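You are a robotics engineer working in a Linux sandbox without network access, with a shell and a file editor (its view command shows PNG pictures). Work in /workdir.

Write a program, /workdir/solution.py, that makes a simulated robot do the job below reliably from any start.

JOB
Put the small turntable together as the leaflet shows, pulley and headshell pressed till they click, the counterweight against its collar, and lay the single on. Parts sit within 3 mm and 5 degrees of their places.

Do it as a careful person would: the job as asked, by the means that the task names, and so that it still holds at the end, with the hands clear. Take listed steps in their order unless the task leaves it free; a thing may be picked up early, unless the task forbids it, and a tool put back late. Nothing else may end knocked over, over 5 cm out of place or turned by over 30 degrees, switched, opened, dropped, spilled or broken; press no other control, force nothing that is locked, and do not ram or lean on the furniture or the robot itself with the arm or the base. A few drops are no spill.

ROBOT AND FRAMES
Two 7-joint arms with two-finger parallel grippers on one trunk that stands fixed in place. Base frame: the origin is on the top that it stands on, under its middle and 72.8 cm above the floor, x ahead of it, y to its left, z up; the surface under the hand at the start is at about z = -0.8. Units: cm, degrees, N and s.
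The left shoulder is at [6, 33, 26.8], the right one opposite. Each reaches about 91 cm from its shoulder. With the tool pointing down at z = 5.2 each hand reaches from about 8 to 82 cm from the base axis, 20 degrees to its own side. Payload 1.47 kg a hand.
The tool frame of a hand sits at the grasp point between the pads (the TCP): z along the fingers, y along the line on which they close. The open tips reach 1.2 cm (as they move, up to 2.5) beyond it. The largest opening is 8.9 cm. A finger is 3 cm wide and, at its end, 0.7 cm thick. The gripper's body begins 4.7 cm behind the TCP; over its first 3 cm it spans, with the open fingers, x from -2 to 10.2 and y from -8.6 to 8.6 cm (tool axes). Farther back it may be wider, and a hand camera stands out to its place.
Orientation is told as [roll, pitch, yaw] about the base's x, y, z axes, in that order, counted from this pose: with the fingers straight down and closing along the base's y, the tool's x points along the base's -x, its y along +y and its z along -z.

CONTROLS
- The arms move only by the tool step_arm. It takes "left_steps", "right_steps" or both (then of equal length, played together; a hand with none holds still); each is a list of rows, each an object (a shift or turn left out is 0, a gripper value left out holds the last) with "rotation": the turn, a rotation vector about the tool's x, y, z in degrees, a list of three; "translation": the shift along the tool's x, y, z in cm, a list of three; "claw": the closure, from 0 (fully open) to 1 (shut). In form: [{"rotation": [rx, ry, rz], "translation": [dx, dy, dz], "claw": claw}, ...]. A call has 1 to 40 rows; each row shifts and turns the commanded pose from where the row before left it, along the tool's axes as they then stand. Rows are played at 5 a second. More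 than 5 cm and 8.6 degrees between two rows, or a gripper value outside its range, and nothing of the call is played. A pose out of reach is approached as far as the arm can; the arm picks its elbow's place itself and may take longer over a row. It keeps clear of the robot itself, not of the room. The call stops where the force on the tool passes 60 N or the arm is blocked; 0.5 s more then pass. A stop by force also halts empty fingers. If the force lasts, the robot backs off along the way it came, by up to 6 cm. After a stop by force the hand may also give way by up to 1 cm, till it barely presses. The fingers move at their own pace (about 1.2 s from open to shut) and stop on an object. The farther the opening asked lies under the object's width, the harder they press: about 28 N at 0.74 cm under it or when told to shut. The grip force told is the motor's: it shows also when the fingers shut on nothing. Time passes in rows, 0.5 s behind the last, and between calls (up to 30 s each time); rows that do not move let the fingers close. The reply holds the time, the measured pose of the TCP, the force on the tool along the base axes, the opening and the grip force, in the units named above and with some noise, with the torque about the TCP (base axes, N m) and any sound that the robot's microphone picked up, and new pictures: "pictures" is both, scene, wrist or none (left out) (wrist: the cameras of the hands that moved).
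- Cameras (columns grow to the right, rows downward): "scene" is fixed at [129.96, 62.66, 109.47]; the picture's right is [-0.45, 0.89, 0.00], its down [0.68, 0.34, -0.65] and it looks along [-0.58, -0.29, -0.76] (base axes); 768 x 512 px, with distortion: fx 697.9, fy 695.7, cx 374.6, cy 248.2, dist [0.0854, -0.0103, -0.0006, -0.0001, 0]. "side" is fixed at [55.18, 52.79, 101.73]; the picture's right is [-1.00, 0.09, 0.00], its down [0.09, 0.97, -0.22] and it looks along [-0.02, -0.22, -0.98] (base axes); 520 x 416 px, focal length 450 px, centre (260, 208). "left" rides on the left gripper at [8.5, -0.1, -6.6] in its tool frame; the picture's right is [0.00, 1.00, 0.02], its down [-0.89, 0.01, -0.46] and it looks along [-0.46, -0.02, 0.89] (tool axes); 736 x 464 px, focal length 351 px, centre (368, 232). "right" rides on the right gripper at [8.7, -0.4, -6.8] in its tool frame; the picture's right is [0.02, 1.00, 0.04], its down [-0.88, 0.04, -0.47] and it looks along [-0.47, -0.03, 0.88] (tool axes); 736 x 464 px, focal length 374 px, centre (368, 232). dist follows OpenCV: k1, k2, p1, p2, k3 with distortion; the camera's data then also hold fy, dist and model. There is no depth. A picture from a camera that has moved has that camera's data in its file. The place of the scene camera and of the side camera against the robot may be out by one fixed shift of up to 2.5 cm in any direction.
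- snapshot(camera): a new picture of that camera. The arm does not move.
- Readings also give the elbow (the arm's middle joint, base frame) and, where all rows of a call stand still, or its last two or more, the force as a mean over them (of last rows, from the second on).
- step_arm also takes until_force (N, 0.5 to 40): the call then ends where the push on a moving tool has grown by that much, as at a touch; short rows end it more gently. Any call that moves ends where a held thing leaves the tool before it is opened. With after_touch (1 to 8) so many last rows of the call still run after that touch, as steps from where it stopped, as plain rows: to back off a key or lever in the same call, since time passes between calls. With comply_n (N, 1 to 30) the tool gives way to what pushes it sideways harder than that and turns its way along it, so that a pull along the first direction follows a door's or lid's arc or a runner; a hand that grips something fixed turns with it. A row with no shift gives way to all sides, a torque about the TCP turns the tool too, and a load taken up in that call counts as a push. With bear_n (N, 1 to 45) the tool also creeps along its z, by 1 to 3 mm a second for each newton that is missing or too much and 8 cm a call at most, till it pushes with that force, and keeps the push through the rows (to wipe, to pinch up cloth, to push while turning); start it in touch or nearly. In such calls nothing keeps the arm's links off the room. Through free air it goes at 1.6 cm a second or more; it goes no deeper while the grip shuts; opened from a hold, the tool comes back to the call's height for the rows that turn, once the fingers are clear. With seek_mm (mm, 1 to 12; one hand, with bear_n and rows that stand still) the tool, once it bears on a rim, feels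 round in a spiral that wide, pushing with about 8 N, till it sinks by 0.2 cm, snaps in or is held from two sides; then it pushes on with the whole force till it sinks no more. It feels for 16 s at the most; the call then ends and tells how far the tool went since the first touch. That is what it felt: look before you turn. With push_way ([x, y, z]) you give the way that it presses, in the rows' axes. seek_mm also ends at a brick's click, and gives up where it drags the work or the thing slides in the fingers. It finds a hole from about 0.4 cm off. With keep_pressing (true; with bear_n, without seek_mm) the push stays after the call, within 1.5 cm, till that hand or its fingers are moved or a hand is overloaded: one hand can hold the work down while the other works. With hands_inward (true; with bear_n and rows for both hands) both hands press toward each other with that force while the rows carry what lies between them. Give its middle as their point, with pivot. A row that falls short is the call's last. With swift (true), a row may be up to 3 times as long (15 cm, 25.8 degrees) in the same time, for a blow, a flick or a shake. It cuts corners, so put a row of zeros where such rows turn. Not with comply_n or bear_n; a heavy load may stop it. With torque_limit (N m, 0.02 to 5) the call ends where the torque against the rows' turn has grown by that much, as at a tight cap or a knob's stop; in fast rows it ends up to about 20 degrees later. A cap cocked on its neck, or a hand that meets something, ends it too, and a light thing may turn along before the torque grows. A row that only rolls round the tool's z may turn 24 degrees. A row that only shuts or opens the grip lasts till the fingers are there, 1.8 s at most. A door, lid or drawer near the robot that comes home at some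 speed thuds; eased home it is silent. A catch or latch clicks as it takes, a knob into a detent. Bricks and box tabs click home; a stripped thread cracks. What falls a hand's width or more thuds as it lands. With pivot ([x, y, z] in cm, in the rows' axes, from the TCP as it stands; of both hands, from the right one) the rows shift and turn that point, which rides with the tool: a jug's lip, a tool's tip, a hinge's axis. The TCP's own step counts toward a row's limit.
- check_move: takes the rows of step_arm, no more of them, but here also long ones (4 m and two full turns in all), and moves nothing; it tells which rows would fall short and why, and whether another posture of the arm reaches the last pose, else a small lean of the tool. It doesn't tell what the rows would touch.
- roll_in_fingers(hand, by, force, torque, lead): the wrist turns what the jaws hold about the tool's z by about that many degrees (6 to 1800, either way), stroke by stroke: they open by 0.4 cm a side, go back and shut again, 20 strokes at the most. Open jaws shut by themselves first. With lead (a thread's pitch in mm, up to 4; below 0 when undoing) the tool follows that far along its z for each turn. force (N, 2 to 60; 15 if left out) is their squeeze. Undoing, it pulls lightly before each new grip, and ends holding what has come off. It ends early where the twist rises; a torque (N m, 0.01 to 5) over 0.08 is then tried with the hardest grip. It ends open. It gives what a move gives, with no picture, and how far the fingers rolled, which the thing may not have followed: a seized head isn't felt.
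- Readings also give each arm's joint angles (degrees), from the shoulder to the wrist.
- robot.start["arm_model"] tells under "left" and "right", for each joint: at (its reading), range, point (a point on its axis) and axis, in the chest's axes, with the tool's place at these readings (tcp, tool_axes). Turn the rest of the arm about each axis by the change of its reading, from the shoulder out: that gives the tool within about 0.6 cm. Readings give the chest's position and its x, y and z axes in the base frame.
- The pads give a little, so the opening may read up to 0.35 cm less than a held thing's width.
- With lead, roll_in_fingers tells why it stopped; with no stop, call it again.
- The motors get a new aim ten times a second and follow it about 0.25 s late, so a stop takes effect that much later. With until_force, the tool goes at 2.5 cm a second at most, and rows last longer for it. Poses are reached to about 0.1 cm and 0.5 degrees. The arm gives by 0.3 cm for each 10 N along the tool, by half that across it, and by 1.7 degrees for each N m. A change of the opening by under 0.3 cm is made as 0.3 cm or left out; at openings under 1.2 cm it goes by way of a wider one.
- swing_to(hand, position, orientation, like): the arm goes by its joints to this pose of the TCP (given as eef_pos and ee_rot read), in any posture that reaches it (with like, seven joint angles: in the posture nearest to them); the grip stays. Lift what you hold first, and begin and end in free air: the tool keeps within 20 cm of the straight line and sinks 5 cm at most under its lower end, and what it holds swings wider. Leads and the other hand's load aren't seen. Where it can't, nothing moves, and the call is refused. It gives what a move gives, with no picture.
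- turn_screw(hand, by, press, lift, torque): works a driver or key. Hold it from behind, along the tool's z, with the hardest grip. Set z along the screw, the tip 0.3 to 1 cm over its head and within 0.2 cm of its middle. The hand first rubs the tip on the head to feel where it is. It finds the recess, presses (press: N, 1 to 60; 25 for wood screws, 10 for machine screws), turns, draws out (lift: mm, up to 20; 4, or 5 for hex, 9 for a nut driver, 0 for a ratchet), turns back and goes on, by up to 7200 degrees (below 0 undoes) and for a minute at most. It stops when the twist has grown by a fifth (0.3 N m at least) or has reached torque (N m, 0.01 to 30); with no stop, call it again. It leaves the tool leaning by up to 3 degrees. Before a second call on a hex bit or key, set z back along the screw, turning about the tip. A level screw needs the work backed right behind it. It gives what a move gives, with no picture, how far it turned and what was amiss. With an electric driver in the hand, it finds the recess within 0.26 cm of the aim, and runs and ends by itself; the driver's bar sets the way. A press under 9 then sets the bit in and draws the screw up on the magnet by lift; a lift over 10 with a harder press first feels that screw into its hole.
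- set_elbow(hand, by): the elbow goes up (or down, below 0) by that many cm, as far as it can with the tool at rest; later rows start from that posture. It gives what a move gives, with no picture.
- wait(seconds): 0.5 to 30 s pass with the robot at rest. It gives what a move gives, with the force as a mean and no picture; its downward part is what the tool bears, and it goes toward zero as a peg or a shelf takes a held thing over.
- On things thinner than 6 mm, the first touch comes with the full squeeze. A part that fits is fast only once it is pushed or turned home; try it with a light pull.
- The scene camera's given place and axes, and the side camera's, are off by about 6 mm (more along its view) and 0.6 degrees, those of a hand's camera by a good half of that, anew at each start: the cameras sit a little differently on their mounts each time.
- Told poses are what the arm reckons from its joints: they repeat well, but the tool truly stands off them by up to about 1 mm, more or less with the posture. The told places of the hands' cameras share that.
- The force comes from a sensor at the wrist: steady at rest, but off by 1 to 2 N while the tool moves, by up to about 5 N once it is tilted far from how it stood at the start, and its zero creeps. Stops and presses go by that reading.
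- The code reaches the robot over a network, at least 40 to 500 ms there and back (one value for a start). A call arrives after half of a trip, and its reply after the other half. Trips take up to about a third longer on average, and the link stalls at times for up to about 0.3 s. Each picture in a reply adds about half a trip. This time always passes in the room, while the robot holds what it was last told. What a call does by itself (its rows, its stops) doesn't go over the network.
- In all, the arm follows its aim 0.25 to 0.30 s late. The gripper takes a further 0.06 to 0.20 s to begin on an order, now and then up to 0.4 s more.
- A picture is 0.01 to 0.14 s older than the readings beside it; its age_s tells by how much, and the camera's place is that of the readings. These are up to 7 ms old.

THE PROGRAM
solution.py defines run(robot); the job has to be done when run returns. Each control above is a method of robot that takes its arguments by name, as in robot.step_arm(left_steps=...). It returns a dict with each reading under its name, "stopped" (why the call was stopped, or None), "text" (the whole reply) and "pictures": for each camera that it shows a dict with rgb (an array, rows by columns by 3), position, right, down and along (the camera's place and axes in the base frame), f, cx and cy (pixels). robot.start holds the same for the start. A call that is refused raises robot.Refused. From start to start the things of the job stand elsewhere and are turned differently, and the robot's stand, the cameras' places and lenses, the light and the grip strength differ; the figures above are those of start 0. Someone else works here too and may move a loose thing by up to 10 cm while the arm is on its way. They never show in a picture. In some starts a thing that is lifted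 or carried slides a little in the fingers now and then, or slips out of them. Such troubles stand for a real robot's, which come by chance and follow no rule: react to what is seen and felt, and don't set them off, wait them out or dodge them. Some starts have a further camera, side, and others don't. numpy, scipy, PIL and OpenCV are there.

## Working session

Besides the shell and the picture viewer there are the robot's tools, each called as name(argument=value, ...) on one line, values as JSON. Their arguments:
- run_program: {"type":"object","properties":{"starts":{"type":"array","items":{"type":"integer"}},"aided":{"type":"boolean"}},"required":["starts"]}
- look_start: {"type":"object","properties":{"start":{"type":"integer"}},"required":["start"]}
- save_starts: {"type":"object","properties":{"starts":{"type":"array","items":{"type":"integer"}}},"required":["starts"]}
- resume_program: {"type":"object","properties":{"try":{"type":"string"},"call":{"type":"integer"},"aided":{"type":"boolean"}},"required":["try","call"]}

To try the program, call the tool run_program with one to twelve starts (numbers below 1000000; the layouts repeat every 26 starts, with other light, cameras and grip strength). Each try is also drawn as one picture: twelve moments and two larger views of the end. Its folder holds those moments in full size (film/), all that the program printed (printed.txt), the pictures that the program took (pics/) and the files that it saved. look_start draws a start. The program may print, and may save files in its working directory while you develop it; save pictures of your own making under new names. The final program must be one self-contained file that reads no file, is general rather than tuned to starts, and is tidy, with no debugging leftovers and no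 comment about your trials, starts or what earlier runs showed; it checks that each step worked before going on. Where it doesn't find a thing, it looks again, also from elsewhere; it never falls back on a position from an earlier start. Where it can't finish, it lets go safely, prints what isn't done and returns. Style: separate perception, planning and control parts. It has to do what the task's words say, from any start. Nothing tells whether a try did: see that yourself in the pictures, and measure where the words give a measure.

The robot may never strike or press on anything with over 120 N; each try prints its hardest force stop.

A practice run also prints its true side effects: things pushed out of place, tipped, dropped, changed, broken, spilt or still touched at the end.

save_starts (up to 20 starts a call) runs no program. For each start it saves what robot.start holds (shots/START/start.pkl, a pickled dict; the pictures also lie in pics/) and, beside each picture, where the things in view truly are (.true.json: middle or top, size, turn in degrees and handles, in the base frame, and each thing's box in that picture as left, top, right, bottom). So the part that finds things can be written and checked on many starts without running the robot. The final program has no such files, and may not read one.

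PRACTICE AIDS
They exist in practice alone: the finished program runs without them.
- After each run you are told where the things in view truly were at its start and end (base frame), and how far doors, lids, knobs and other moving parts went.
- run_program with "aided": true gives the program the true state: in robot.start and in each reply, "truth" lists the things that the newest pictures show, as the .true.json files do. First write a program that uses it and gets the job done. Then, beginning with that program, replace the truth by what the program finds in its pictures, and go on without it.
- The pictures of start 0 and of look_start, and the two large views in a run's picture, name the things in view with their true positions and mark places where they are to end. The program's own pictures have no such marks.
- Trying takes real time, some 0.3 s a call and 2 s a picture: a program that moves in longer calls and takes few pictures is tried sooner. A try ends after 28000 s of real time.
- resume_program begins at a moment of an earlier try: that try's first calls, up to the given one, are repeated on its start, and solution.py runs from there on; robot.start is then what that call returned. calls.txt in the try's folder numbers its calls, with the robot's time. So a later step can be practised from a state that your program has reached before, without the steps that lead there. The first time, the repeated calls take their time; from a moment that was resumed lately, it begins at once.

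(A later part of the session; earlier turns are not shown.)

```bash
cd /workdir && cat src/45*.py src/32*.py src/34*.py
```

```text
@dataclass(eq=False)
class Grasp:
    """The tool's pose in a part's frame, the part's width there and how awkward it is."""

    tool: np.ndarray
    width: float
    cost: float = 0.0
    play: float = 1.2

    def dearer(self, cost, **changes):
        return replace(self, cost=self.cost + cost, **changes)

    @property
    def opening(self):
        return self.width + self.play

    def path(self, part):
        """The tool's poses from a few cm off to the grip."""
        return [part.frame @ self.tool @ shift(-back * Z) for back in (3, 1.2, 0)]

    def lifted(self, tool):
        """Where the tool goes from the grip to raise the part clear."""
        return shift(4 * Z) @ tool


@dataclass(eq=False)
class Scoop(Grasp):
    """A grasp of a disc's rim: the lower finger slips under it at a slant and tips the disc up."""

    slant: float = 35.0
    tipping: np.ndarray = None

    def path(self, part):
        entry = turn(Y, self.slant, -part.extent * X) @ shift((self.play / 2 - 0.2) * Z)
        entry, tipped = (part.frame @ frame @ self.tool for frame in (entry, self.tipping))
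        return [entry @ shift(-4 * Z), entry, between(entry, tipped, 0.5), tipped]

    def lifted(self, tool):
        """The disc is brought level as it rises."""
        up, pads = (tool @ inverse(self.tool))[:3, 2], carry(tool, tip_reach(self.width) * Z)
        return shift((2 + angle_between(up, Z) / 4) * Z) @ aligning(up, Z, pads) @ tool


def pinch(point, camera_side, lean, width, floor, aside=None):
    """A grasp round a point from above whose lowest finger corner comes down to floor."""
    tilt = np.radians(lean)
    aside = np.clip(lean / 30, -0.8, 0.8) if aside is None else aside
    depth = (point[2] - floor - 1.5 * abs(np.sin(tilt)) + aside * np.sin(tilt)) / np.cos(tilt)
    depth = min(depth, 2.0)
    tool = tool_pose(point, camera_side, lean) @ shift((-aside, 0, depth - tip_reach(width)))
    return Grasp(tool, width, (lean / 30) ** 2 + 4 * max(0.45 - depth, 0))


def with_narrow(grasps):
    """The grasps, and the same with the fingers barely open, for tight places."""
    return [*grasps, *(grasp.dearer(2.5, play=0.6) for grasp in grasps)]


def round_grasps(width, middle, floor, leans=(0, -12, -22, -32, 15)):
    """Grasps across a round part at a height, also with the part near either edge of the pads."""
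    return with_narrow([*(pinch(middle * Z, 0, lean, width, floor) for lean in leans),
                        *(pinch(middle * Z, 0, 0, width, floor, aside).dearer(3)
                          for aside in (-0.8, 0.8))])


def hub_grasps():
    """Grasps across its disc or, failing that, its spindle."""
    leans = (0, -12, -22, -32, -45, 15, 30, 45)
    return [*round_grasps(5.2, HUB_HEIGHT / 2, -0.7, leans),
            *(pinch(3.0 * Z, 0, lean, 0.7, HUB_HEIGHT + 0.25).dearer(5) for lean in leans)]


def tone_arm_grasps():
    """Grasps across its pivot, preferably with the camera over the tube."""
    return [pinch(1.9 * Z, side, lean, 2.2, 0.4).dearer(cost)
            for side, cost in ((0, 0), (180, 3)) for lean in (0, -10, -20, -30, 15)]


def counterweight_grasps():
    """Grasps across its round side with the face that leads, -z, at the fingers' edge."""
    grasps = [(pinch(ORIGIN, 0, lean, 2.4, floor, 0.45 + lean / 20), cost)
              for floor, cost in ((-0.53, 2), (-0.95, 0)) for lean in (0, -15, -30, 15)]
    return with_narrow([grasp.dearer(cost, tool=turn(Y, 90) @ grasp.tool) for grasp, cost in grasps])


def headshell_grasps():
    """Grasps across its plate, just clear of its finger lift; best with the camera over the socket."""
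    grasps = []
    for (side, cost), lean in product(((180, 0), (0, 2)), (0, -15, -30, -42, 15)):
        grasp = pinch(1.2 * X + 0.2 * Z, side, lean, 1.6, -1.0, 0)
        lift = min(carry(inverse(grasp.tool), FINGER_LIFT)[:, 0], key=abs)
        grasps.append(grasp.dearer(cost, tool=grasp.tool @ shift((lift - 1.85 * np.sign(lift)) * X)))
    return with_narrow(grasps)


def rim_grasps(radius, thickness, bite):
    """The fingers over and under the rim of a disc that lies on a stand or leans on something."""

    def play(slant):
        """What keeps the upper fingertip clear of the disc."""
        return (0.4 + thickness + bite * np.sin(slant)) / np.cos(slant) - thickness + 0.2

    grip = np.array([bite - radius - tip_reach(thickness), 0, thickness / 2])
    ways = ((0, 34, 15, STAND_RADIUS), (5, 42, 20, STAND_RADIUS), (9, 52, 24, STAND_RADIUS),
            (4, 22, 7, radius), (4, 8, 0, 0))
    return [Scoop(pose(np.column_stack([up * Y, up * Z, X]), grip), thickness, cost,
                  play(np.radians(slant)), slant, turn(Y, tipping, hinge * X))
            for up in (1, -1) for cost, slant, tipping, hinge in ways]


@dataclass(eq=False)
class Fitting:
    """How one part goes on: onto what, where there, which way (own axes) and how far.

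    Tilt is how it stands in its seat when it is let go, and slack how far the fingers then open.
    A part that clicks home has a button: where shut fingertips stand to press it.
    """

    name: str
    carrier: str
    seat: np.ndarray
    way: np.ndarray
    travel: float
    grasps: list
    spin_step: int = 15
    reversible: bool = False
    button: tuple = ()
    snug: bool = False
    tilt: np.ndarray = field(default_factory=pose)
    slack: float = 1.0

    @property
    def is_disc(self):
        return isinstance(self.grasps[0], Scoop)

    @property
    def goes_down(self):
        return self.seat[2, :3] @ self.way < -0.5

    @property
    def needs_steadying(self):
        """Whether pressing it home would push the plinth along."""
        return bool(self.button) and not self.goes_down

    @property
    def spins(self):
        return [turn(Z, angle) for angle in range(0, 360, self.spin_step)]

    def seated(self, scene):
        return model(self.name, scene[self.carrier].frame @ self.seat)

    def direction(self, scene):
        return self.seated(scene).frame[:3, :3] @ self.way

    def shortfall(self, scene, part):
        """How far the part has still to go into its seat, and how far it lies beside the way."""
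        offset, way = self.seated(scene).position - part.position, self.direction(scene)
        return offset @ way, np.linalg.norm(np.cross(offset, way))

    def tool_at(self, scene, spin, held, gap):
        """The tool's pose when the part, held at a pose in the tool, is a gap short of its seat."""
        return self.seated(scene).frame @ spin @ shift(-gap * self.way) @ self.tilt @ inverse(held)


FITTINGS = (
    Fitting("pulley", "plinth", shift(MOTOR), -Z, 1.0, round_grasps(1.4, 0.7, 0.25),
            button=(0, 0, 1.4)),
    Fitting("idler", "plinth", shift(IDLER_POST), -Z, 1.1, round_grasps(3.0, 0.5, 0.13)),
    Fitting("hub", "plinth", shift(BEARING), -Z, SHAFT_LENGTH, hub_grasps()),
    Fitting("platter", "hub", shift(HUB_HEIGHT * Z), -Z, SPINDLE_TOP - HUB_HEIGHT,
            rim_grasps(7.5, PLATTER_HEIGHT, 2.35), spin_step=5),
    Fitting("tone arm", "plinth", shift(ARM_POST) @ turn(Z, -90), -Z, 1.9,
            tone_arm_grasps(), spin_step=360),
    Fitting("counterweight", "tone arm", shift(TUBE + (COLLAR_FACE - 0.8) * X) @ turn(Y, -90), -Z,
            COLLAR_FACE - STUB_END, counterweight_grasps(), reversible=True),
    Fitting("headshell", "tone arm", shift(TUBE + TUBE_END * X), -X, PLUG_END - TUBE_END,
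            headshell_grasps(), spin_step=360, button=(HEADSHELL_NOSE + 1.5, 0, -0.5)),
    Fitting("adaptor", "hub", shift((HUB_HEIGHT + PLATTER_HEIGHT) * Z), -Z, 1.1,
            round_grasps(3.7, 0.7, 0.2)),
    Fitting("single", "adaptor", pose(), -Z, 1.2, rim_grasps(8.75, 0.18, 2.0), spin_step=5,
            tilt=turn(Y, 4.6, 7.5 * X), slack=0.5, snug=True),
)


DIRECTIONS = 8


def edge_maps(view):
    """For each edge direction, how clearly such an edge lies at or next to each pixel."""
    if view.maps is None:
        dx, dy = (cv2.Sobel(view.smooth, cv2.CV_32F, *order, scale=1 / 8)
                  for order in ((1, 0), (0, 1)))
        xx, xy, yy = (np.einsum("ijk,ijk->ij", a, b) for a, b in ((dx, dx), (dx, dy), (dy, dy)))
        grain = max(2.0, 2 * np.sqrt(np.percentile(xx + yy, 30)))
        maps = []
        for x, y, _ in (toward(180 * k / DIRECTIONS).tolist() for k in range(DIRECTIONS)):
            across = np.sqrt(np.abs(x * x * xx + 2 * x * y * xy + y * y * yy))
            clear = across - 1.5 * np.sqrt(np.abs(xx + yy - across ** 2)) - grain
            for side in (-1, 1):
                step = np.array([[1, 0, side * x], [0, 1, side * y]])
                clear *= across >= cv2.warpAffine(across, step, across.shape[::-1])
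            clear = (255 * np.sqrt(np.clip(clear / 8, 0, 1))).astype(np.uint8)
            maps.append(cv2.GaussianBlur(cv2.dilate(clear, np.ones((3, 3))), (0, 0), 0.8))
        view.maps = np.array(maps)
    return view.maps


def floor_under(points, bodies):
    """The height and the paint of whatever lies under each point."""
    eye = points.mean(0) + 2000 * Z
    rays = unit(points - eye)
    depth, paints = cast(eye, rays, bodies)
    return eye[2] + np.minimum(depth, 2100) * rays[:, 2], paints


def ramp(value, none, full):
    return np.clip((value - none) / (full - none), 0, 1)


def likeness(paint, rgb, deck):
    """How much colours look like a paint, in a camera that shows the deck with the given hues."""
    red, yellow, light = np.moveaxis(hues(rgb) - np.float32(deck), -1, 0)
    if paint == "brass":
        return ramp(yellow, 0.08, 0.2)
    if paint == "teal":
        return ramp(red, -0.15, -0.35)
    grey = ramp(red + 1.5 * yellow, 0.27, 0.1) * ramp(red, -0.4, -0.25) * ramp(light, -0.5, -0.35)
    grey *= ramp(np.abs(red) + np.abs(yellow) + np.abs(light), -0.03, 0.12)
    if paint == "black":
        glare = 0.3 * grey
        return np.maximum(ramp(light, -0.22, -0.36) * ramp(red, 0.3, 0.15), glare)
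    return grey


def in_sight(view, points, border=3):
    clear = np.isinf(cast(view.eye, unit(points - view.eye), view.fingers)[0])
    return clear & view.shows(view.project(points), border)


def likely_spots(name, views, known, centre, reach, count):
    """Places near the centre where all views show a patch of the part's paint and size."""
    body = laid(name, ATTITUDES[name][0][0], ORIGIN, 0)
    radius = np.sort(body.solids[0].half)[1:].mean()
    grid = level_grid(centre, reach, 0.6)
    points = grid.reshape(-1, 3)
    floors, paints = floor_under(points, known)
    points[:, 2] = floors + body.middle[2]
    alike = (paints == body.solids[0].paint).reshape(grid.shape[:2]).astype(np.float32)
    unexplained = cv2.blur(alike, (5, 5)).ravel() < 0.15
    total, seen = np.zeros(len(points)), np.full(len(points), 0.7)
    for view in views:
        paint = likeness(body.solids[0].paint, view.smooth, view.mount.deck)
        size = radius * view.focal[0] / (view.eye[2] - centre[2])
        inner, outer = (cv2.blur(paint, (int(share * size) | 1,) * 2) for share in (1.8, 4.5))
        shown = in_sight(view, points)
        total += shown * sample(inner - 0.9 * outer, view.project(grid)).ravel()
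        seen += shown
    scores, spots = total / seen * unexplained * (paints != ""), []
    while len(spots) < count and scores.max() > 0.05:
        spots.append(points[scores.argmax()])
        scores[np.linalg.norm((points - spots[-1])[:, :2], axis=1) < 1.2 + radius] = 0
    return spots


def slide_over(body, views, reach):
    """Slides the body sideways to where the pictures have most edges along its own."""
    offsets = level_grid(ORIGIN, reach, 0.2).reshape(-1, 3)
    found, total = np.zeros(len(offsets)), 10.0
    for view in views:
        points, normals, weights = visible_edges(body, view.eye)
        chosen = slice(None, None, 1 + len(points) // 60)
        points, normals, weights = points[chosen], normals[chosen], weights[chosen]
        pixels = view.project(points)
        along = view.project(points + 0.01 * unit(np.cross(normals, points - view.eye))) - pixels
        layers = np.rint((heading(along.T) + 90) * DIRECTIONS / 180).astype(int) % DIRECTIONS
        moves = view.project(body.middle + offsets) - view.project(body.middle)
        places = np.clip(np.rint(pixels + moves[:, None]), 0, view.size - 1).astype(int)
        found += edge_maps(view)[layers, places[..., 1], places[..., 0]] @ weights / 255
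        total += weights.sum()
    return found.max() / total, body.at(shift(offsets[found.argmax()]) @ body.frame)


def nearest_views(views, point, count=4):
    showing = [view for view in views if in_sight(view, np.array([point]), 15)[0]]
    return sorted(showing, key=lambda view: -view.scale(point))[:count]


def core(body):
    """Points well inside the body's main solid."""
    solid = body.solids[0]
    return carry(body.frame @ solid.frame, list(product((-0.6, 0, 0.6), repeat=3)) * solid.half)


def main_colours(body, view, others=()):
    """The colours that a view shows where the body's main paint should be."""
    solid, points = body.solids[0], core(body)
    rays, pixels = unit(points - view.eye), view.project(points)
    depth, paints = cast(view.eye, rays, [body])
    cover, _ = cast(view.eye, rays, apart_from(body, [*others, *view.fingers]))
    shown = (paints == solid.paint) & (depth < cover)
    return sample(view.smooth, pixels[None])[0][shown & view.shows(pixels)]


def belief(body, views, others):
    """How well the views confirm the body at its pose, by its edges and its paint."""
    paint = np.concatenate([likeness(body.solids[0].paint, main_colours(body, view, others),
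                                     view.mount.deck) for view in views])
    return edge_support(body, views, others) * ramp(paint.sum() / len(views), 0, 6)


def lowest(body):
    return carry(body.frame, skin(body.solids))[:, 2].min()


def laid(name, rotation, spot, floor):
    """The part in an attitude with its middle over a spot and its lowest point on the floor."""
    body = model(name, rotation)
    return body.at(shift((*(spot - body.middle)[:2], floor - lowest(body))) @ rotation)


def attitudes(tilts, step=15, axis=Y):
    return [turn(Z, yaw) @ turn(axis, tilt) for tilt in tilts for yaw in range(0, 360, step)]


# The attitudes in which each part can lie, the likelier ones first.
ATTITUDES = {
    "pulley": ([pose(), turn(X, 180)], attitudes([90], 30)),
    "idler": ([pose()], attitudes([22], 45), attitudes([90])),
    "hub": ([pose()], attitudes([34, 60, 90, 137], 20)),
    "adaptor": ([pose()], attitudes([20], 45), attitudes([90])),
    "counterweight": (attitudes([90])[:12], [pose()]),
    "headshell": (attitudes([0]), attitudes([90, -60, 165], axis=X)),
}


def squared(body, views, known):
    """A loose part that seems nearly square to the floor, fitted as resting on it."""
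    for square in (Z, -Z, body.up * (1, 1, 0)):
        if angle_between(body.up, square) < 22 / max(body.extent, 2):
            body = body.at(aligning(body.up, square, body.middle) @ body.frame)
            sunk = np.median(floor_under(core(body), apart_from(body, known))[0]) - lowest(body)
            if -0.25 < sunk < 0.9:
                body = body.at(shift(sunk * Z) @ body.frame)
                return fit(body, views, RESTING, known, (3, 2, 1.5))
            return fit(body, views, LEVEL, known, (2, 1.5))
    return body


def rests(body, known):
    """Whether the body touches something known without lying inside it."""
    outer, inner = (np.min([other.distance(points) for other in known], axis=0)
                    for points in (carry(body.frame, skin(body.solids)), core(body)))
    return outer.min() < 0.6 and np.mean(inner < 0) < 0.2


def likeliest(guesses, views, known, count):
    """Fits the guesses that slide best onto the pictures; gives the best, and the belief in it."""
    slid = sorted((slide_over(guess, views, 1.8) for guess in guesses), key=lambda pair: -pair[0])
    best, best_belief = None, 0
    for score, guess in slid[:count]:
        if score > 0.2:
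            body = squared(fit(guess, views, FREE, known, (4, 3, 3, 2, 1.5)), views, known)
            plausible = rests(body, known) and len(nearest_views(views, body.middle)) > 1
            trust = belief(body, views, known) * plausible
            if trust > best_belief:
                best, best_belief = body, trust
    return best, best_belief


def find_small_part(name, views, known, centre, reach):
    """The part at the pose that the views confirm best; None if none is likely."""
    spots = likely_spots(name, views, known, centre, reach, 10)
    trials = sorted(product(range(len(spots)), range(len(ATTITUDES[name]))), key=sum)
    best, best_belief, best_spot = None, LIKELY, None
    for index, tier in trials:
        spot, near = spots[index], nearest_views(views, spots[index])
        if len(near) < 2 or (best_belief > SURE and index != best_spot):
            continue
        floors, _ = floor_under(level_grid(spot, 1.5, 0.75).reshape(-1, 3), known)
        levels, counts = np.unique(floors.round(1), return_counts=True)
        body, trust = likeliest([laid(name, attitude, spot, floor) for floor in levels[counts > 5]
                                 for attitude in ATTITUDES[name][tier]], near, known, 3)
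        if trust * 0.9 ** tier > best_belief:
            best, best_belief, best_spot = body, trust * 0.9 ** tier, index
    return best


def tube_sightings(view, size):
    """Rays to both ends of each long straight edge that sets out from something black."""
    grey = cv2.cvtColor(view.rgb, cv2.COLOR_RGB2GRAY)
    lines = cv2.createLineSegmentDetector().detect(grey)[0].reshape(-1, 2, 2)
    lines = np.r_[lines, lines[:, ::-1]]
    spans = lines[:, 1] - lines[:, 0]
    black = cv2.blur(likeness("black", view.smooth, view.mount.deck), (int(size) | 1,) * 2)
    rooted = sample(black, lines[None, :, 0] - size * unit(spans))[0] > 0.4
    return view.rays(lines[rooted & (np.linalg.norm(spans, axis=1) > 3 * size)])


def find_tone_arm(name, views, known, centre, reach):
    """The tone arm, however it lies, from where two views agree on its tube."""
    sightings = [(view.eye, rays) for view in views
                 for rays in tube_sightings(view, view.focal[0] / (view.eye - centre)[2])]
    tubes = []
    for (eye, rays), (other_eye, other_rays) in combinations(sightings, 2):
        normal = np.cross(*other_rays)
        root, end = eye + rays * ((other_eye - eye) @ normal / (rays @ normal + 1e-12))[:, None]
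        if (np.linalg.norm(np.cross(root - other_eye, other_rays[0])) < 1
                and 3 < np.linalg.norm(end - root) < TUBE_END
                and np.all(np.abs(root - centre) < (reach, reach, 12))):
            tube = shift(root) @ aligning(X, end - root)
            if all(np.any(np.array(separation(tube, other)) > (0.5, 2)) for other in tubes):
                tubes.append(tube)
    fits = [likeliest([model(name, tube @ turn(X, roll) @ shift(-TUBE - 1.1 * X))
                       for roll in range(0, 360, 30)], nearest_views(views, tube[:3, 3]), known, 2)
            for tube in tubes]
    return max([(None, LIKELY), *fits], key=lambda pair: pair[1])[0]


PARTS = ("platter", "single", "tone arm", "hub", "adaptor", "headshell", "idler", "counterweight",
         "pulley")
STANDS = {"platter": shift(PLATTER_STAND), "single": shift(SINGLE_STAND),
          "tone arm": shift(ARM_STAND) @ turn(Z, 90)}


def find_plinth(assembly, views, centre, reach, freedom):
    """The plinth with what it carries; None if the views do not show it."""
    rough, _ = match_from_above(assembly, DECK, views, centre, reach, 0.5, range(0, 360, 4))
    guesses = [fit(rough.at(rough.frame @ turn(Z, flip)), views, freedom, (), FAR[1:])
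               for flip in (0, 180)]
    supports = [edge_support(guess, views) for guess in guesses]
    return guesses[np.argmax(supports)] if max(supports) > LIKELY else None


def confirmed(body, views, known, freedom=FREE):
    """The loose part fitted anew near its pose; None if the views do not show it there."""
    body = squared(best_fit(body, views, freedom, known)[0], views, known)
    return body if belief(body, views, known) > LIKELY else None


def find_disc(name, views, known, centre, reach):
    """A disc near the centre, at whichever height the views agree on it."""
    matches = [match_from_above(model(name, pose()), 0.5, views, centre * (1, 1, 0) + height * Z,
                                reach, 0.5, [0]) for height in range(0, 12, 2)]
    rough, _ = max(matches, key=lambda match: match[1])
    return confirmed(fit(rough, views, FREE, known, FAR[:2]), views, known)


def find_layout(views, centre):
    """The board, the plinth and the parts on stands; this also calibrates the views' camera."""
    calibrate_by_texture(views)
    board, _ = find_board(views, centre, 20)
    plinth = find_plinth(model("plinth", pose()), views, board.position, 25, LEVEL)
    if plinth is None:
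        return [board]
    deck = np.concatenate([main_colours(plinth, view) for view in views])
    views[0].mount.deck = np.median(hues(deck), axis=0)
    board = board.at(shift((plinth.position - board.position) * Z) @ board.frame)
    board = fit(board, views, (2, 2, 0.1, 0, 0, 5), [plinth], FAR[1:])
    parts = [confirmed(model(name, board.frame @ stand), views, [board, plinth], LEVEL)
             for name, stand in STANDS.items()]
    return calibrate_by_edges(views, [board, plinth, *filter(None, parts)], LEVEL)


def review(scene, names, views, centre, reach):
    """Checks the named parts that the views show, and searches near the centre for missing ones.

    The first is forgotten if it is not found; the others then still count as being in the way.
    """
    before = [scene[name] for name in names[1:] if name in scene]
    for name in names:
        near = nearest_views(views, scene[name].middle) if name in scene else []
        if len(near) > 1:
            body = confirmed(scene[name], near, scene.others())
            scene.put(body) if body else scene.forget(name)
    for name in names:
        if name not in scene:
            search = (find_small_part if name in ATTITUDES else
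                      find_tone_arm if name == "tone arm" else find_disc)
            scene.put(*filter(None, [search(name, views, scene.others(), centre, reach)]))
    scene.put(*(body for body in before if body.name not in scene))
```

```bash
cd /workdir && cat src/00*.py src/12*.py; cat dev/dz.py lg.sh ev.sh; ls runs | tail -20; df -h /workdir | tail -1; free -m
```

```text
"""Assembles the small turntable in the order of its leaflet and lays the single on.

Lengths are in cm, angles in degrees, forces in N; poses are 4 x 4 matrices in the base frame.
The file has five parts: geometry, models, perception, planning and control.
"""

from contextlib import contextmanager, nullcontext, suppress
from copy import copy
from dataclasses import dataclass, field, replace
from functools import lru_cache
from itertools import combinations, product

import cv2
import numpy as np
from scipy.optimize import least_squares
from scipy.spatial.transform import Rotation

# ======================================================================================
# Geometry
# ======================================================================================

X, Y, Z = np.eye(3)


def unit(v):
    v = np.asarray(v, float)
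    return v / np.maximum(np.linalg.norm(v, axis=-1, keepdims=True), 1e-12)


def pose(rotation=None, position=(0, 0, 0)):
    result = np.eye(4)
    if rotation is not None:
        result[:3, :3] = rotation
    result[:3, 3] = position
    return result


def shift(vector):
    return pose(None, vector)


def rotation_of(vector):
    """Rotation matrix of a rotation vector in degrees."""
    return cv2.Rodrigues(np.radians(np.asarray(vector, float)))[0]


def vector_of(rotation):
    """Rotation vector in degrees of a rotation matrix or pose."""
    return Rotation.from_matrix(rotation[:3, :3]).as_rotvec(degrees=True)


def turn(axis, angle, about=(0, 0, 0)):
    rotation = rotation_of(unit(axis) * angle)
    return pose(rotation, about - rotation @ about)


def inverse(frame):
    return pose(frame[:3, :3].T, -frame[:3, :3].T @ frame[:3, 3])


def carry(frame, points):
    """Points given in a frame, expressed in that frame's parent."""
    return np.asarray(points, float) @ frame[:3, :3].T + frame[:3, 3]


def heading(vector):
    return np.degrees(np.arctan2(vector[1], vector[0]))


def toward(angle):
    return np.array([np.cos(np.radians(angle)), np.sin(np.radians(angle)), 0.0])


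def wrapped(angle):
    return (angle + 180) % 360 - 180


def angle_between(a, b):
    return np.degrees(np.arccos(np.clip(unit(a) @ unit(b), -1, 1)))


def aligning(a, b, about=(0, 0, 0)):
    """The shortest turn that takes direction a to direction b."""
    axis = np.cross(a, b)
    if np.linalg.norm(axis) < 1e-9:
        axis = np.cross(a, Y if abs(unit(a)[1]) < 0.9 else X)
    return turn(axis, angle_between(a, b), about)


def between(start, end, share):
    """The pose at a share of the straight way from start to end."""
    rotation = rotation_of(share * vector_of(end @ inverse(start))) @ start[:3, :3]
    return pose(rotation, start[:3, 3] + share * (end[:3, 3] - start[:3, 3]))


def separation(a, b):
    """Distance and angle between two poses."""
    return np.linalg.norm(a[:3, 3] - b[:3, 3]), np.linalg.norm(vector_of(inverse(a) @ b))


ORIGIN = np.zeros(3)

# Seats in the plinth's frame, whose origin lies under its middle.
DECK = 4.2
BEARING = np.array([-3.5, 0.0, 5.6])
IDLER_POST = np.array([-6.91, -2.39, 5.9])
MOTOR = np.array([-8.77, -3.69, 5.6])
ARM_POST = np.array([9.5, 6.2, 6.8])
ARM_REST = np.array([9.5, -2.8, 0.0])

# The tone arm's frame: origin under its pivot, x along the tube toward the headshell.
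TUBE = np.array([0.0, 0.0, 2.4])
COLLAR_FACE, STUB_END, TUBE_END, PLUG_END = -1.6, -4.0, 11.2, 12.0

# The hub's frame has its origin under its disc; the headshell's lies in its socket's mouth.
HUB_HEIGHT, SHAFT_LENGTH, SPINDLE_TOP = 1.6, 1.5, 3.7
PLATTER_HEIGHT = 1.0
HEADSHELL_FOOT, HEADSHELL_NOSE = -1.25, 4.16
FINGER_LIFT = np.array([(3.0, 0.75, 0.22), (3.0, 1.5, 0.38), (3.0, 2.1, 0.8)])

# Holders in the board's frame, whose origin lies in the middle of its top.
BOARD_HALF, BOARD_HEIGHT = np.array([39.0, 15.0]), 0.9
PLATTER_STAND = np.array([-24.2, -3.8, 2.2])
SINGLE_STAND = np.array([25.8, -3.8, 2.5])
ARM_STAND = np.array([-36.2, -2.9, 2.6])
HUB_STAND = np.array([20.45, 11.2, 1.6])
CRADLE = np.array([-10.9, 11.2, 0.0])
STAND_RADIUS = 3.0


def post(top, radius, paint, foot=DECK, **options):
    return Rod(top, Z, (foot - top[2], 0), radius, paint, **options)


SOLIDS = {
    "plinth": (
        Block((-13, -9.5, 4.1), (13, 9.5, DECK), "cream"),
        Block((-13.5, -10, 0), (13.5, 10, 4.1), "wood", traced=False),
        post(BEARING, 0.9, "brass"),
        Spot(BEARING, Z, 0.43, "hole"),
        post(IDLER_POST, 0.6, "steel"),
        Rod(IDLER_POST, Z, (-0.2, 1.1), 0.25, "steel", 0.12),
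        post(MOTOR, 1.0, "black"),
        Rod(MOTOR, Z, (-0.2, 1.0), 0.2, "steel", 0.1),
        post(ARM_POST, 1.4, "black", DECK - 0.15, bevel=0.15),
        Rod(ARM_POST, Z, (-0.2, 1.9), 0.4, "steel", 0.15),
        Block(ARM_REST + (-0.5, -0.5, DECK), ARM_REST + (0.5, 0.5, 8.2), "black"),
        Block(ARM_REST + (-0.9, -0.5, 8.0), ARM_REST + (0.9, 0.5, 9.8), "black", traced=False),
    ),
    "pulley": (
        Rod(ORIGIN, Z, (0, 1.4), 0.7, "brass", 0.1),
        Spot(ORIGIN, -Z, 0.25, "hole"),
    ),
    "idler": (
        Rod(ORIGIN, Z, (0, 1.0), 1.5, "black", 0.08),
        Spot(Z, Z, 0.8, "white"),
        Spot(Z, Z, 0.26, "hole"),
    ),
    "hub": (
        Rod(ORIGIN, Z, (0, HUB_HEIGHT), 2.6, "steel", 0.08),
        Rod(ORIGIN, Z, (1.3, SPINDLE_TOP), 0.35, "steel", 0.2),
        Rod(ORIGIN, Z, (-SHAFT_LENGTH, 0.2), 0.4, "steel", 0.1),
    ),
    "platter": (
        Rod(ORIGIN, Z, (0, PLATTER_HEIGHT), 7.5, "teal", 0.08),
        Spot(PLATTER_HEIGHT * Z, Z, 0.38, "hole"),
    ),
    "tone arm": (
        Rod(ORIGIN, Z, (0, 3.0), 1.1, "black", 0.1),
        Rod(TUBE, X, (0, TUBE_END), 0.4, "steel"),
        Rod(TUBE, X, (TUBE_END - 0.2, PLUG_END), 0.25, "brass", 0.1),
        Rod(TUBE, X, (COLLAR_FACE, 0), 0.6, "black"),
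        Rod(TUBE, X, (STUB_END, 0), 0.35, "steel", 0.1),
    ),
    "counterweight": (
        Rod(ORIGIN, Z, (-0.8, 0.8), 1.2, "brass", 0.08),
        Spot(0.8 * Z, Z, 0.39, "hole"),
        Spot(-0.8 * Z, -Z, 0.39, "hole"),
    ),
    "headshell": (
        Block((1.0, -0.79, 0.07), (HEADSHELL_NOSE, 0.79, 0.33), "black"),
        Rod(ORIGIN, X, (0, 1.2), 0.55, "black"),
        Block((1.68, -0.7, HEADSHELL_FOOT), (3.88, 0.7, 0.07), "yellow", 0.05),
        *(Rod(a, unit(b - a), (0, 0.77), 0.11, "steel") for a, b in zip(FINGER_LIFT, FINGER_LIFT[1:])),
    ),
    "adaptor": (
        Rod(ORIGIN, Z, (0, 1.4), 1.85, "steel", 0.08),
        Spot(1.4 * Z, Z, 0.39, "hole"),
    ),
    "single": (
        Rod(ORIGIN, Z, (0, 0.18), 8.75, "black"),
        Spot(0.18 * Z, Z, 4.33, "orange"),
        Spot(0.18 * Z, Z, 1.9, "hole"),
    ),
    "board": (
        Block((*-BOARD_HALF + 0.4, -0.05), (*BOARD_HALF - 0.4, 0), "red"),
        Block((*-BOARD_HALF, -BOARD_HEIGHT), (*BOARD_HALF, -0.06), "wood", traced=False),
        post(PLATTER_STAND, STAND_RADIUS, "wood", 0, traced=False),
        Rod(PLATTER_STAND, Z, (0, 0.8), 0.3, "wood", traced=False),
        post(SINGLE_STAND, STAND_RADIUS, "wood", 0, traced=False),
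        Rod(SINGLE_STAND, Z, (0, 0.6), 1.8, "wood"),
        post(ARM_STAND, 1.4, "wood", 0),
        Rod(ARM_STAND, Z, (0, 1.9), 0.4, "wood", traced=False),
        Block(ARM_STAND + (-0.9, 8.3, -2.6), ARM_STAND + (0.9, 9.3, 3.0), "wood", traced=False),
        post(HUB_STAND, 1.3, "wood", 0),
        Block(CRADLE + (-1.5, -1.1, 0), CRADLE + (-1.1, 1.1, 0.55), "wood"),
        Block(CRADLE + (1.1, -1.1, 0), CRADLE + (1.5, 1.1, 0.55), "wood"),
    ),
    "table": (Block((-52, -19, -5), (52, 28, -BOARD_HEIGHT), "wood", traced=False),),
    "pillar": (Rod(ORIGIN, Z, (-1, 34), 6.5, "white", traced=False),),
    "mast": (Rod(ORIGIN, Z, (-1, 100), 4.0, "black", traced=False),),
    "anything": (Block((-40, -16, 0), (40, 22, 11), "white", traced=False),),
    "leaflet": (Block((-45, -12, 0), (40, 0, 30), "white", traced=False,
                      frame=shift((0, -17, -BOARD_HEIGHT)) @ turn(X, 24)),
                Block((-45, -45, 0), (40, -29, 26), "white", traced=False)),
}


def model(name, frame):
    return Body(name, SOLIDS[name], frame)


class Scene:
    """What is known of the things: their poses, and which parts are on the plinth."""

    def __init__(self):
        self.bodies, self.last_seen, self.assembled = {}, {}, ["plinth"]

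    def __getitem__(self, name):
        return self.bodies[name]

    def __contains__(self, name):
        return name in self.bodies

    def put(self, *bodies):
        for body in bodies:
            self.bodies[body.name], self.last_seen[body.name] = body, body.middle
            if body.name == "board":
                self.put(model("table", body.frame))

    def forget(self, name):
        self.bodies.pop(name, None)

    def others(self, *names):
        return [body for name, body in self.bodies.items() if name not in names]

    def assembly(self):
        return joined([self[name] for name in self.assembled])

    def move_assembly(self, frame):
        change = frame @ inverse(self["plinth"].frame)
        self.put(*(self[name].at(change @ self[name].frame) for name in self.assembled))


MAX_OPENING = 8.89


def tip_reach(opening):
    """How far the fingertips stand beyond the TCP; they swing on 5.5 cm links."""
    return np.sqrt(5.5 ** 2 - (opening / 2 - 0.9) ** 2) - 3.0


@lru_cache(maxsize=None)
def hand_solids(opening):
    """The fingers (first six), then the knuckles, housing, camera and wrist, in the tool frame."""
    pad, tip = opening / 2, tip_reach(opening)
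    knuckle = np.interp(opening, (0, 2.2, 5.3, MAX_OPENING), (5.1, 6.15, 7.5, 8.6))
    knuckle_z = np.interp(opening, (0, 2.2, 5.3, MAX_OPENING), (-4.0, -4.3, -5.1, -6.5))
    pieces = [((-1.5, pad, tip - 3.9), (1.5, pad + 0.65, tip)),
              ((-1.0, pad + 0.6, tip - 3.9), (1.0, pad + 1.35, tip - 1.15)),
              ((-1.7, pad + 0.3, -5.0), (1.7, pad + 1.8, tip - 3.9)),
              ((-1.5, pad + 1.5, -6.0), (1.5, pad + 3.0, tip - 5.4)),
              ((-1.0, 3.0, -8.0), (1.0, knuckle, knuckle_z))]
    boxes = [(np.multiply(low, (1, side, 1)), np.multiply(high, (1, side, 1)))
             for low, high in pieces for side in (-1, 1)]
    boxes += [((-2.4, -5.15, -15), (3.9, 5.15, -4.7)), ((-5.8, -2.2, -15), (-2.0, 2.2, -7.8)),
              ((6.8, -2.6, -10.5), (12.0, 2.6, -5.6)), ((3.5, -1.0, -13), (8.0, 1.0, -9.0)),
              ((-4.0, -4.0, -30), (4.0, 4.0, -15))]
    return tuple(Block(low, high, "black", traced=False) for low, high in boxes)


import re,glob,sys,numpy as np
part=sys.argv[1]
for d in sorted(glob.glob('runs/*')):
    if d[5:8]<(sys.argv[2] if len(sys.argv)>2 else '016'): continue
    try: L=open(d+'/log.txt').read().split('\n')
    except: continue
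    on=False;pick=None;o=[];prev=None;stage=''
    for l in L:
        if l.startswith('-- ') and not l.startswith('-- meas'): on=part in l;stage=l.split()[1]
        m=re.search(r'#\d+ [\d.]+ l step_ (\d+) (.*?) ?p\[(.*?)\] r\[(.*?)\].* w([\d.]+)',l)
        if not(m and on): continue
        p=np.array(eval(m[3]));r=eval(m[4])
        if stage=='take' and m[1]=='3' and not m[2]: pick=p;o.append('| pick(%.0f,%.0f)'%r[:2])
        if stage=='push_home' and 'until' in m[2] and pick is not None and int(m[1])>8:
            o.append('%.2f>%.2f%s'%(prev[2]-pick[2],p[2]-pick[2],'OK' if np.linalg.norm((p-prev)[:2])>.6 else 'x'))
        prev=p
    if o: print(d[5:],' '.join(o))
#!/bin/bash
# lg.sh run from to : compact log excerpt
f=$(ls -d runs/$1*/ | head -1)log.txt
sed -n "/${2:-.}/,/${3:-ZZZ}/p" $f | sed -e 's/ q\[[^]]*\]//' -e 's/; the commanded pose.*//' -e 's/ (left hand): the force on the tool changed by as much as was asked/ F/' -e 's/ l step_//' -e "s/'until_force'/uf/" -e "s/hardest press of base[^|]*|//" -e "s/stops so far: [0-9]*//" | grep -v "snap left\|snap right" | cut -c1-${W:-200}
#!/bin/bash
# ev.sh run pattern before [nth]: lines before an event
W=${W:-170} ./lg.sh $1 | grep -v "^best_fit\|^wide_fit\|^-- measure\|^sits" | awk -v p="$2" -v b=$3 -v n=${4:-1} '{a[NR]=$0} $0~p{c++; if(c==n){for(i=NR-b;i<=NR;i++)print a[i]; exit}}'; echo
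026_start28
027_start52
028_start26
029_start26
030_start26
031_start26
032_start26
033_start31
033_start53
033_start54
033_start55
033_start56
033_start58
033_start59
033_start60
033_start61
033_start62
033_start63
033_start64
034_start59
/dev/vda        252G  5.1G   77G   7% /
               total        used        free      shared  buff/cache   available
Mem:            3984         315        3727          13         131        3669
Swap:              0           0           0
```

```bash
cd /workdir && for d in runs/02[0-9]* runs/033*; do [ -f $d/log.txt ] && awk -v d=$d '/^-- push_home/{p=$3" "$4} /^to_go/{t=$2; if(s){print d, p, "before",b,"after",t, substr(m,1,150); s=0}} /seek_mm/{s=1;b=t; m=$0; sub(/.*q\[[^]]*\]/,"",m)}' $d/log.txt; done; for d in runs/02[0-9]* runs/033*; do grep -c "^-- push_home \(pulley\|idler\|hub\|tone\|adaptor\)" $d/log.txt 2>/dev/null; done | paste -sd+ | bc
```

```text
runs/020_start27 pulley @66 before 0.81 after 0.06  the left tool went since the first touch: [-0.1, -0.03, 0.01] | stopped in row 5 (left hand): it sank and bears again, or is held from two sides; the
runs/020_start27 idler @134 before 1.04 after -0.05  the left tool went since the first touch: [-0.1, -0.16, -1.1] | stopped in row 5 (left hand): it sank and bears again, or is held from two sides; the
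runs/023_start27 idler @84 before 1.02 after 0.04  the left tool went since the first touch: [-0.09, 0.0, 0.01] | stopped in row 5 (left hand): it sank and bears again, or is held from two sides; the 
runs/023_start27 hub @107 before 1.37 after 0.09  the left tool went since the first touch: [-0.09, 0.01, -1.29] | stopped in row 5 (left hand): it sank and bears again, or is held from two sides; th
runs/023_start27 tone arm before 1.81 after 0.06  the left tool went since the first touch: [-0.07, 0.0, 0.01] | stopped in row 5 (left hand): it sank and bears again, or is held from two sides; the 
runs/024_start28 pulley @43 before 0.98 after 0.17  the left tool went since the first touch: [-0.05, 0.02, -0.82] | stopped in row 5 (left hand): it sank and bears again, or is held from two sides; th
runs/024_start28 idler @82 before 1.04 after 0.01  the left tool went since the first touch: [-0.08, -0.01, -1.04] | stopped in row 5 (left hand): it sank and bears again, or is held from two sides; t
runs/025_start28 idler @81 before 1.07 after -0.01  the left tool went since the first touch: [-0.04, -0.03, -1.03] | stopped in row 5 (left hand): it sank and bears again, or is held from two sides; t
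runs/027_start52 idler @84 before 0.96 after -0.03  the left tool went since the first touch: [-0.19, -0.03, -0.01] | stopped in row 5 (left hand): it sank and bears again, or is held from two sides; t
runs/027_start52 hub @111 before 1.44 after 0.14  the left tool went since the first touch: [-0.08, 0.03, -1.28] | stopped in row 5 (left hand): it sank and bears again, or is held from two sides; th
runs/028_start26 idler @71 before 1.05 after -0.00  the left tool went since the first touch: [-0.08, 0.02, -1.04] | stopped in row 5 (left hand): it sank and bears again, or is held from two sides; th
runs/033_start31 pulley @40 before 0.87 after 0.07  the left tool went since the first touch: [-0.06, 0.01, -0.83] | stopped in row 5 (left hand): it sank and bears again, or is held from two sides; th
runs/033_start31 idler @90 before 0.95 after -0.04  the left tool went since the first touch: [-0.16, 0.42, 0.0]
runs/033_start53 pulley @46 before 0.87 after -0.00  the left tool went since the first touch: [-0.25, -0.06, -0.89] | stopped in row 5 (left hand): it sank and bears again, or is held from two sides; t
runs/033_start53 idler @82 before 1.00 after -0.11  the left tool went since the first touch: [-0.16, -0.12, -1.12] | stopped in row 5 (left hand): it sank and bears again, or is held from two sides; t
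runs/033_start53 hub @106 before 1.34 after 0.03  the left tool went since the first touch: [-0.07, 0.02, -1.3] | stopped in row 5 (left hand): it sank and bears again, or is held from two sides; the
runs/033_start54 idler @74 before 0.95 after -0.03  the left tool went since the first touch: [-0.08, -0.04, 0.01] | stopped in row 5 (left hand): it sank and bears again, or is held from two sides; th
runs/033_start54 tone arm before 1.78 after 0.03  the left tool went since the first touch: [-0.08, -0.03, 0.0] | stopped in row 5 (left hand): it sank and bears again, or is held from two sides; the
runs/033_start55 pulley @46 before 0.82 after -0.03  the left tool went since the first touch: [0.05, 0.03, -0.07] | stopped in row 5 (left hand): it sank and bears again, or is held from two sides; the
runs/033_start55 hub @106 before 1.40 after 0.10  the left tool went since the first touch: [-0.08, 0.04, -1.28] | stopped in row 5 (left hand): it sank and bears again, or is held from two sides; th
runs/033_start56 pulley @42 before 0.88 after 0.05  the left tool went since the first touch: [-0.09, 0.01, -0.84] | stopped in row 5 (left hand): it sank and bears again, or is held from two sides; th
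runs/033_start56 idler @78 before 0.94 after -0.14  the left tool went since the first touch: [-0.25, -0.01, -1.09] | stopped in row 5 (left hand): it sank and bears again, or is held from two sides; t
runs/033_start56 hub @102 before 1.33 after 0.03  the left tool went since the first touch: [-0.05, -0.01, -1.29] | stopped in row 5 (left hand): it sank and bears again, or is held from two sides; t
runs/033_start56 tone arm before 1.04 after 0.43  the left tool went since the first touch: [0.0, 0.06, -0.6] | stopped in row 5 (left hand): it sank and bears again, or is held from two sides; the c
runs/033_start58 pulley @42 before 0.87 after 0.08  the left tool went since the first touch: [-0.08, -0.01, -0.78] | stopped in row 5 (left hand): it sank and bears again, or is held from two sides; t
runs/033_start58 idler @86 before 1.07 after 0.01  the left tool went since the first touch: [-0.1, 0.01, -1.07] | stopped in row 5 (left hand): it sank and bears again, or is held from two sides; the
runs/033_start58 hub @144 before 1.46 after 0.11  the left tool went since the first touch: [-0.07, 0.03, -1.32] | stopped in row 5 (left hand): it sank and bears again, or is held from two sides; th
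runs/033_start59 hub @102 before 1.36 after 0.09  the left tool went since the first touch: [-0.05, 0.0, -1.28] | stopped in row 5 (left hand): it sank and bears again, or is held from two sides; the
runs/033_start59 tone arm before 1.73 after -0.02  the left tool went since the first touch: [-0.11, 0.02, 0.0] | stopped in row 5 (left hand): it sank and bears again, or is held from two sides; the 
runs/033_start60 pulley @44 before 0.96 after 0.07  the left tool went since the first touch: [-0.23, 0.08, -0.89] | stopped in row 5 (left hand): it sank and bears again, or is held from two sides; th
runs/033_start60 idler @79 before 1.03 after -0.09  the left tool went since the first touch: [-0.21, -0.09, -1.1] | stopped in row 5 (left hand): it sank and bears again, or is held from two sides; th
runs/033_start60 tone arm before 1.75 after -0.05  the left tool went since the first touch: [-0.49, 0.22, -0.03]
runs/033_start61 pulley @52 before 0.90 after 0.03  the left tool went since the first touch: [-0.04, 0.02, -0.1] | heard: snap | stopped in row 5 (left hand): it sank and bears again, or is held from 
runs/033_start61 idler @80 before 1.09 after -0.04  the left tool went since the first touch: [-0.17, -0.05, -1.11] | stopped in row 5 (left hand): it sank and bears again, or is held from two sides; t
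runs/033_start61 hub @104 before 1.38 after 0.06  the left tool went since the first touch: [-0.08, 0.03, -1.3] | stopped in row 5 (left hand): it sank and bears again, or is held from two sides; the
runs/033_start61 tone arm before 1.69 after -0.06  the left tool went since the first touch: [-0.07, 0.02, 0.01] | stopped in row 5 (left hand): it sank and bears again, or is held from two sides; the
runs/033_start62 pulley @49 before 0.95 after 0.06  the left tool went since the first touch: [-0.23, 0.1, -0.89] | stopped in row 5 (left hand): it sank and bears again, or is held from two sides; the
runs/033_start62 idler @88 before 1.02 after -0.07  the left tool went since the first touch: [-0.1, 0.0, -1.06] | stopped in row 5 (left hand): it sank and bears again, or is held from two sides; the 
runs/033_start63 pulley @46 before 0.82 after 0.10  the left tool went since the first touch: [-0.1, 0.04, 0.0] | stopped in row 5 (left hand): it sank and bears again, or is held from two sides; the c
runs/033_start64 idler @103 before 1.00 after -0.02  the left tool went since the first touch: [-0.08, 0.03, -1.02] | stopped in row 5 (left hand): it sank and bears again, or is held from two sides; thbash: bc: command not found
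```

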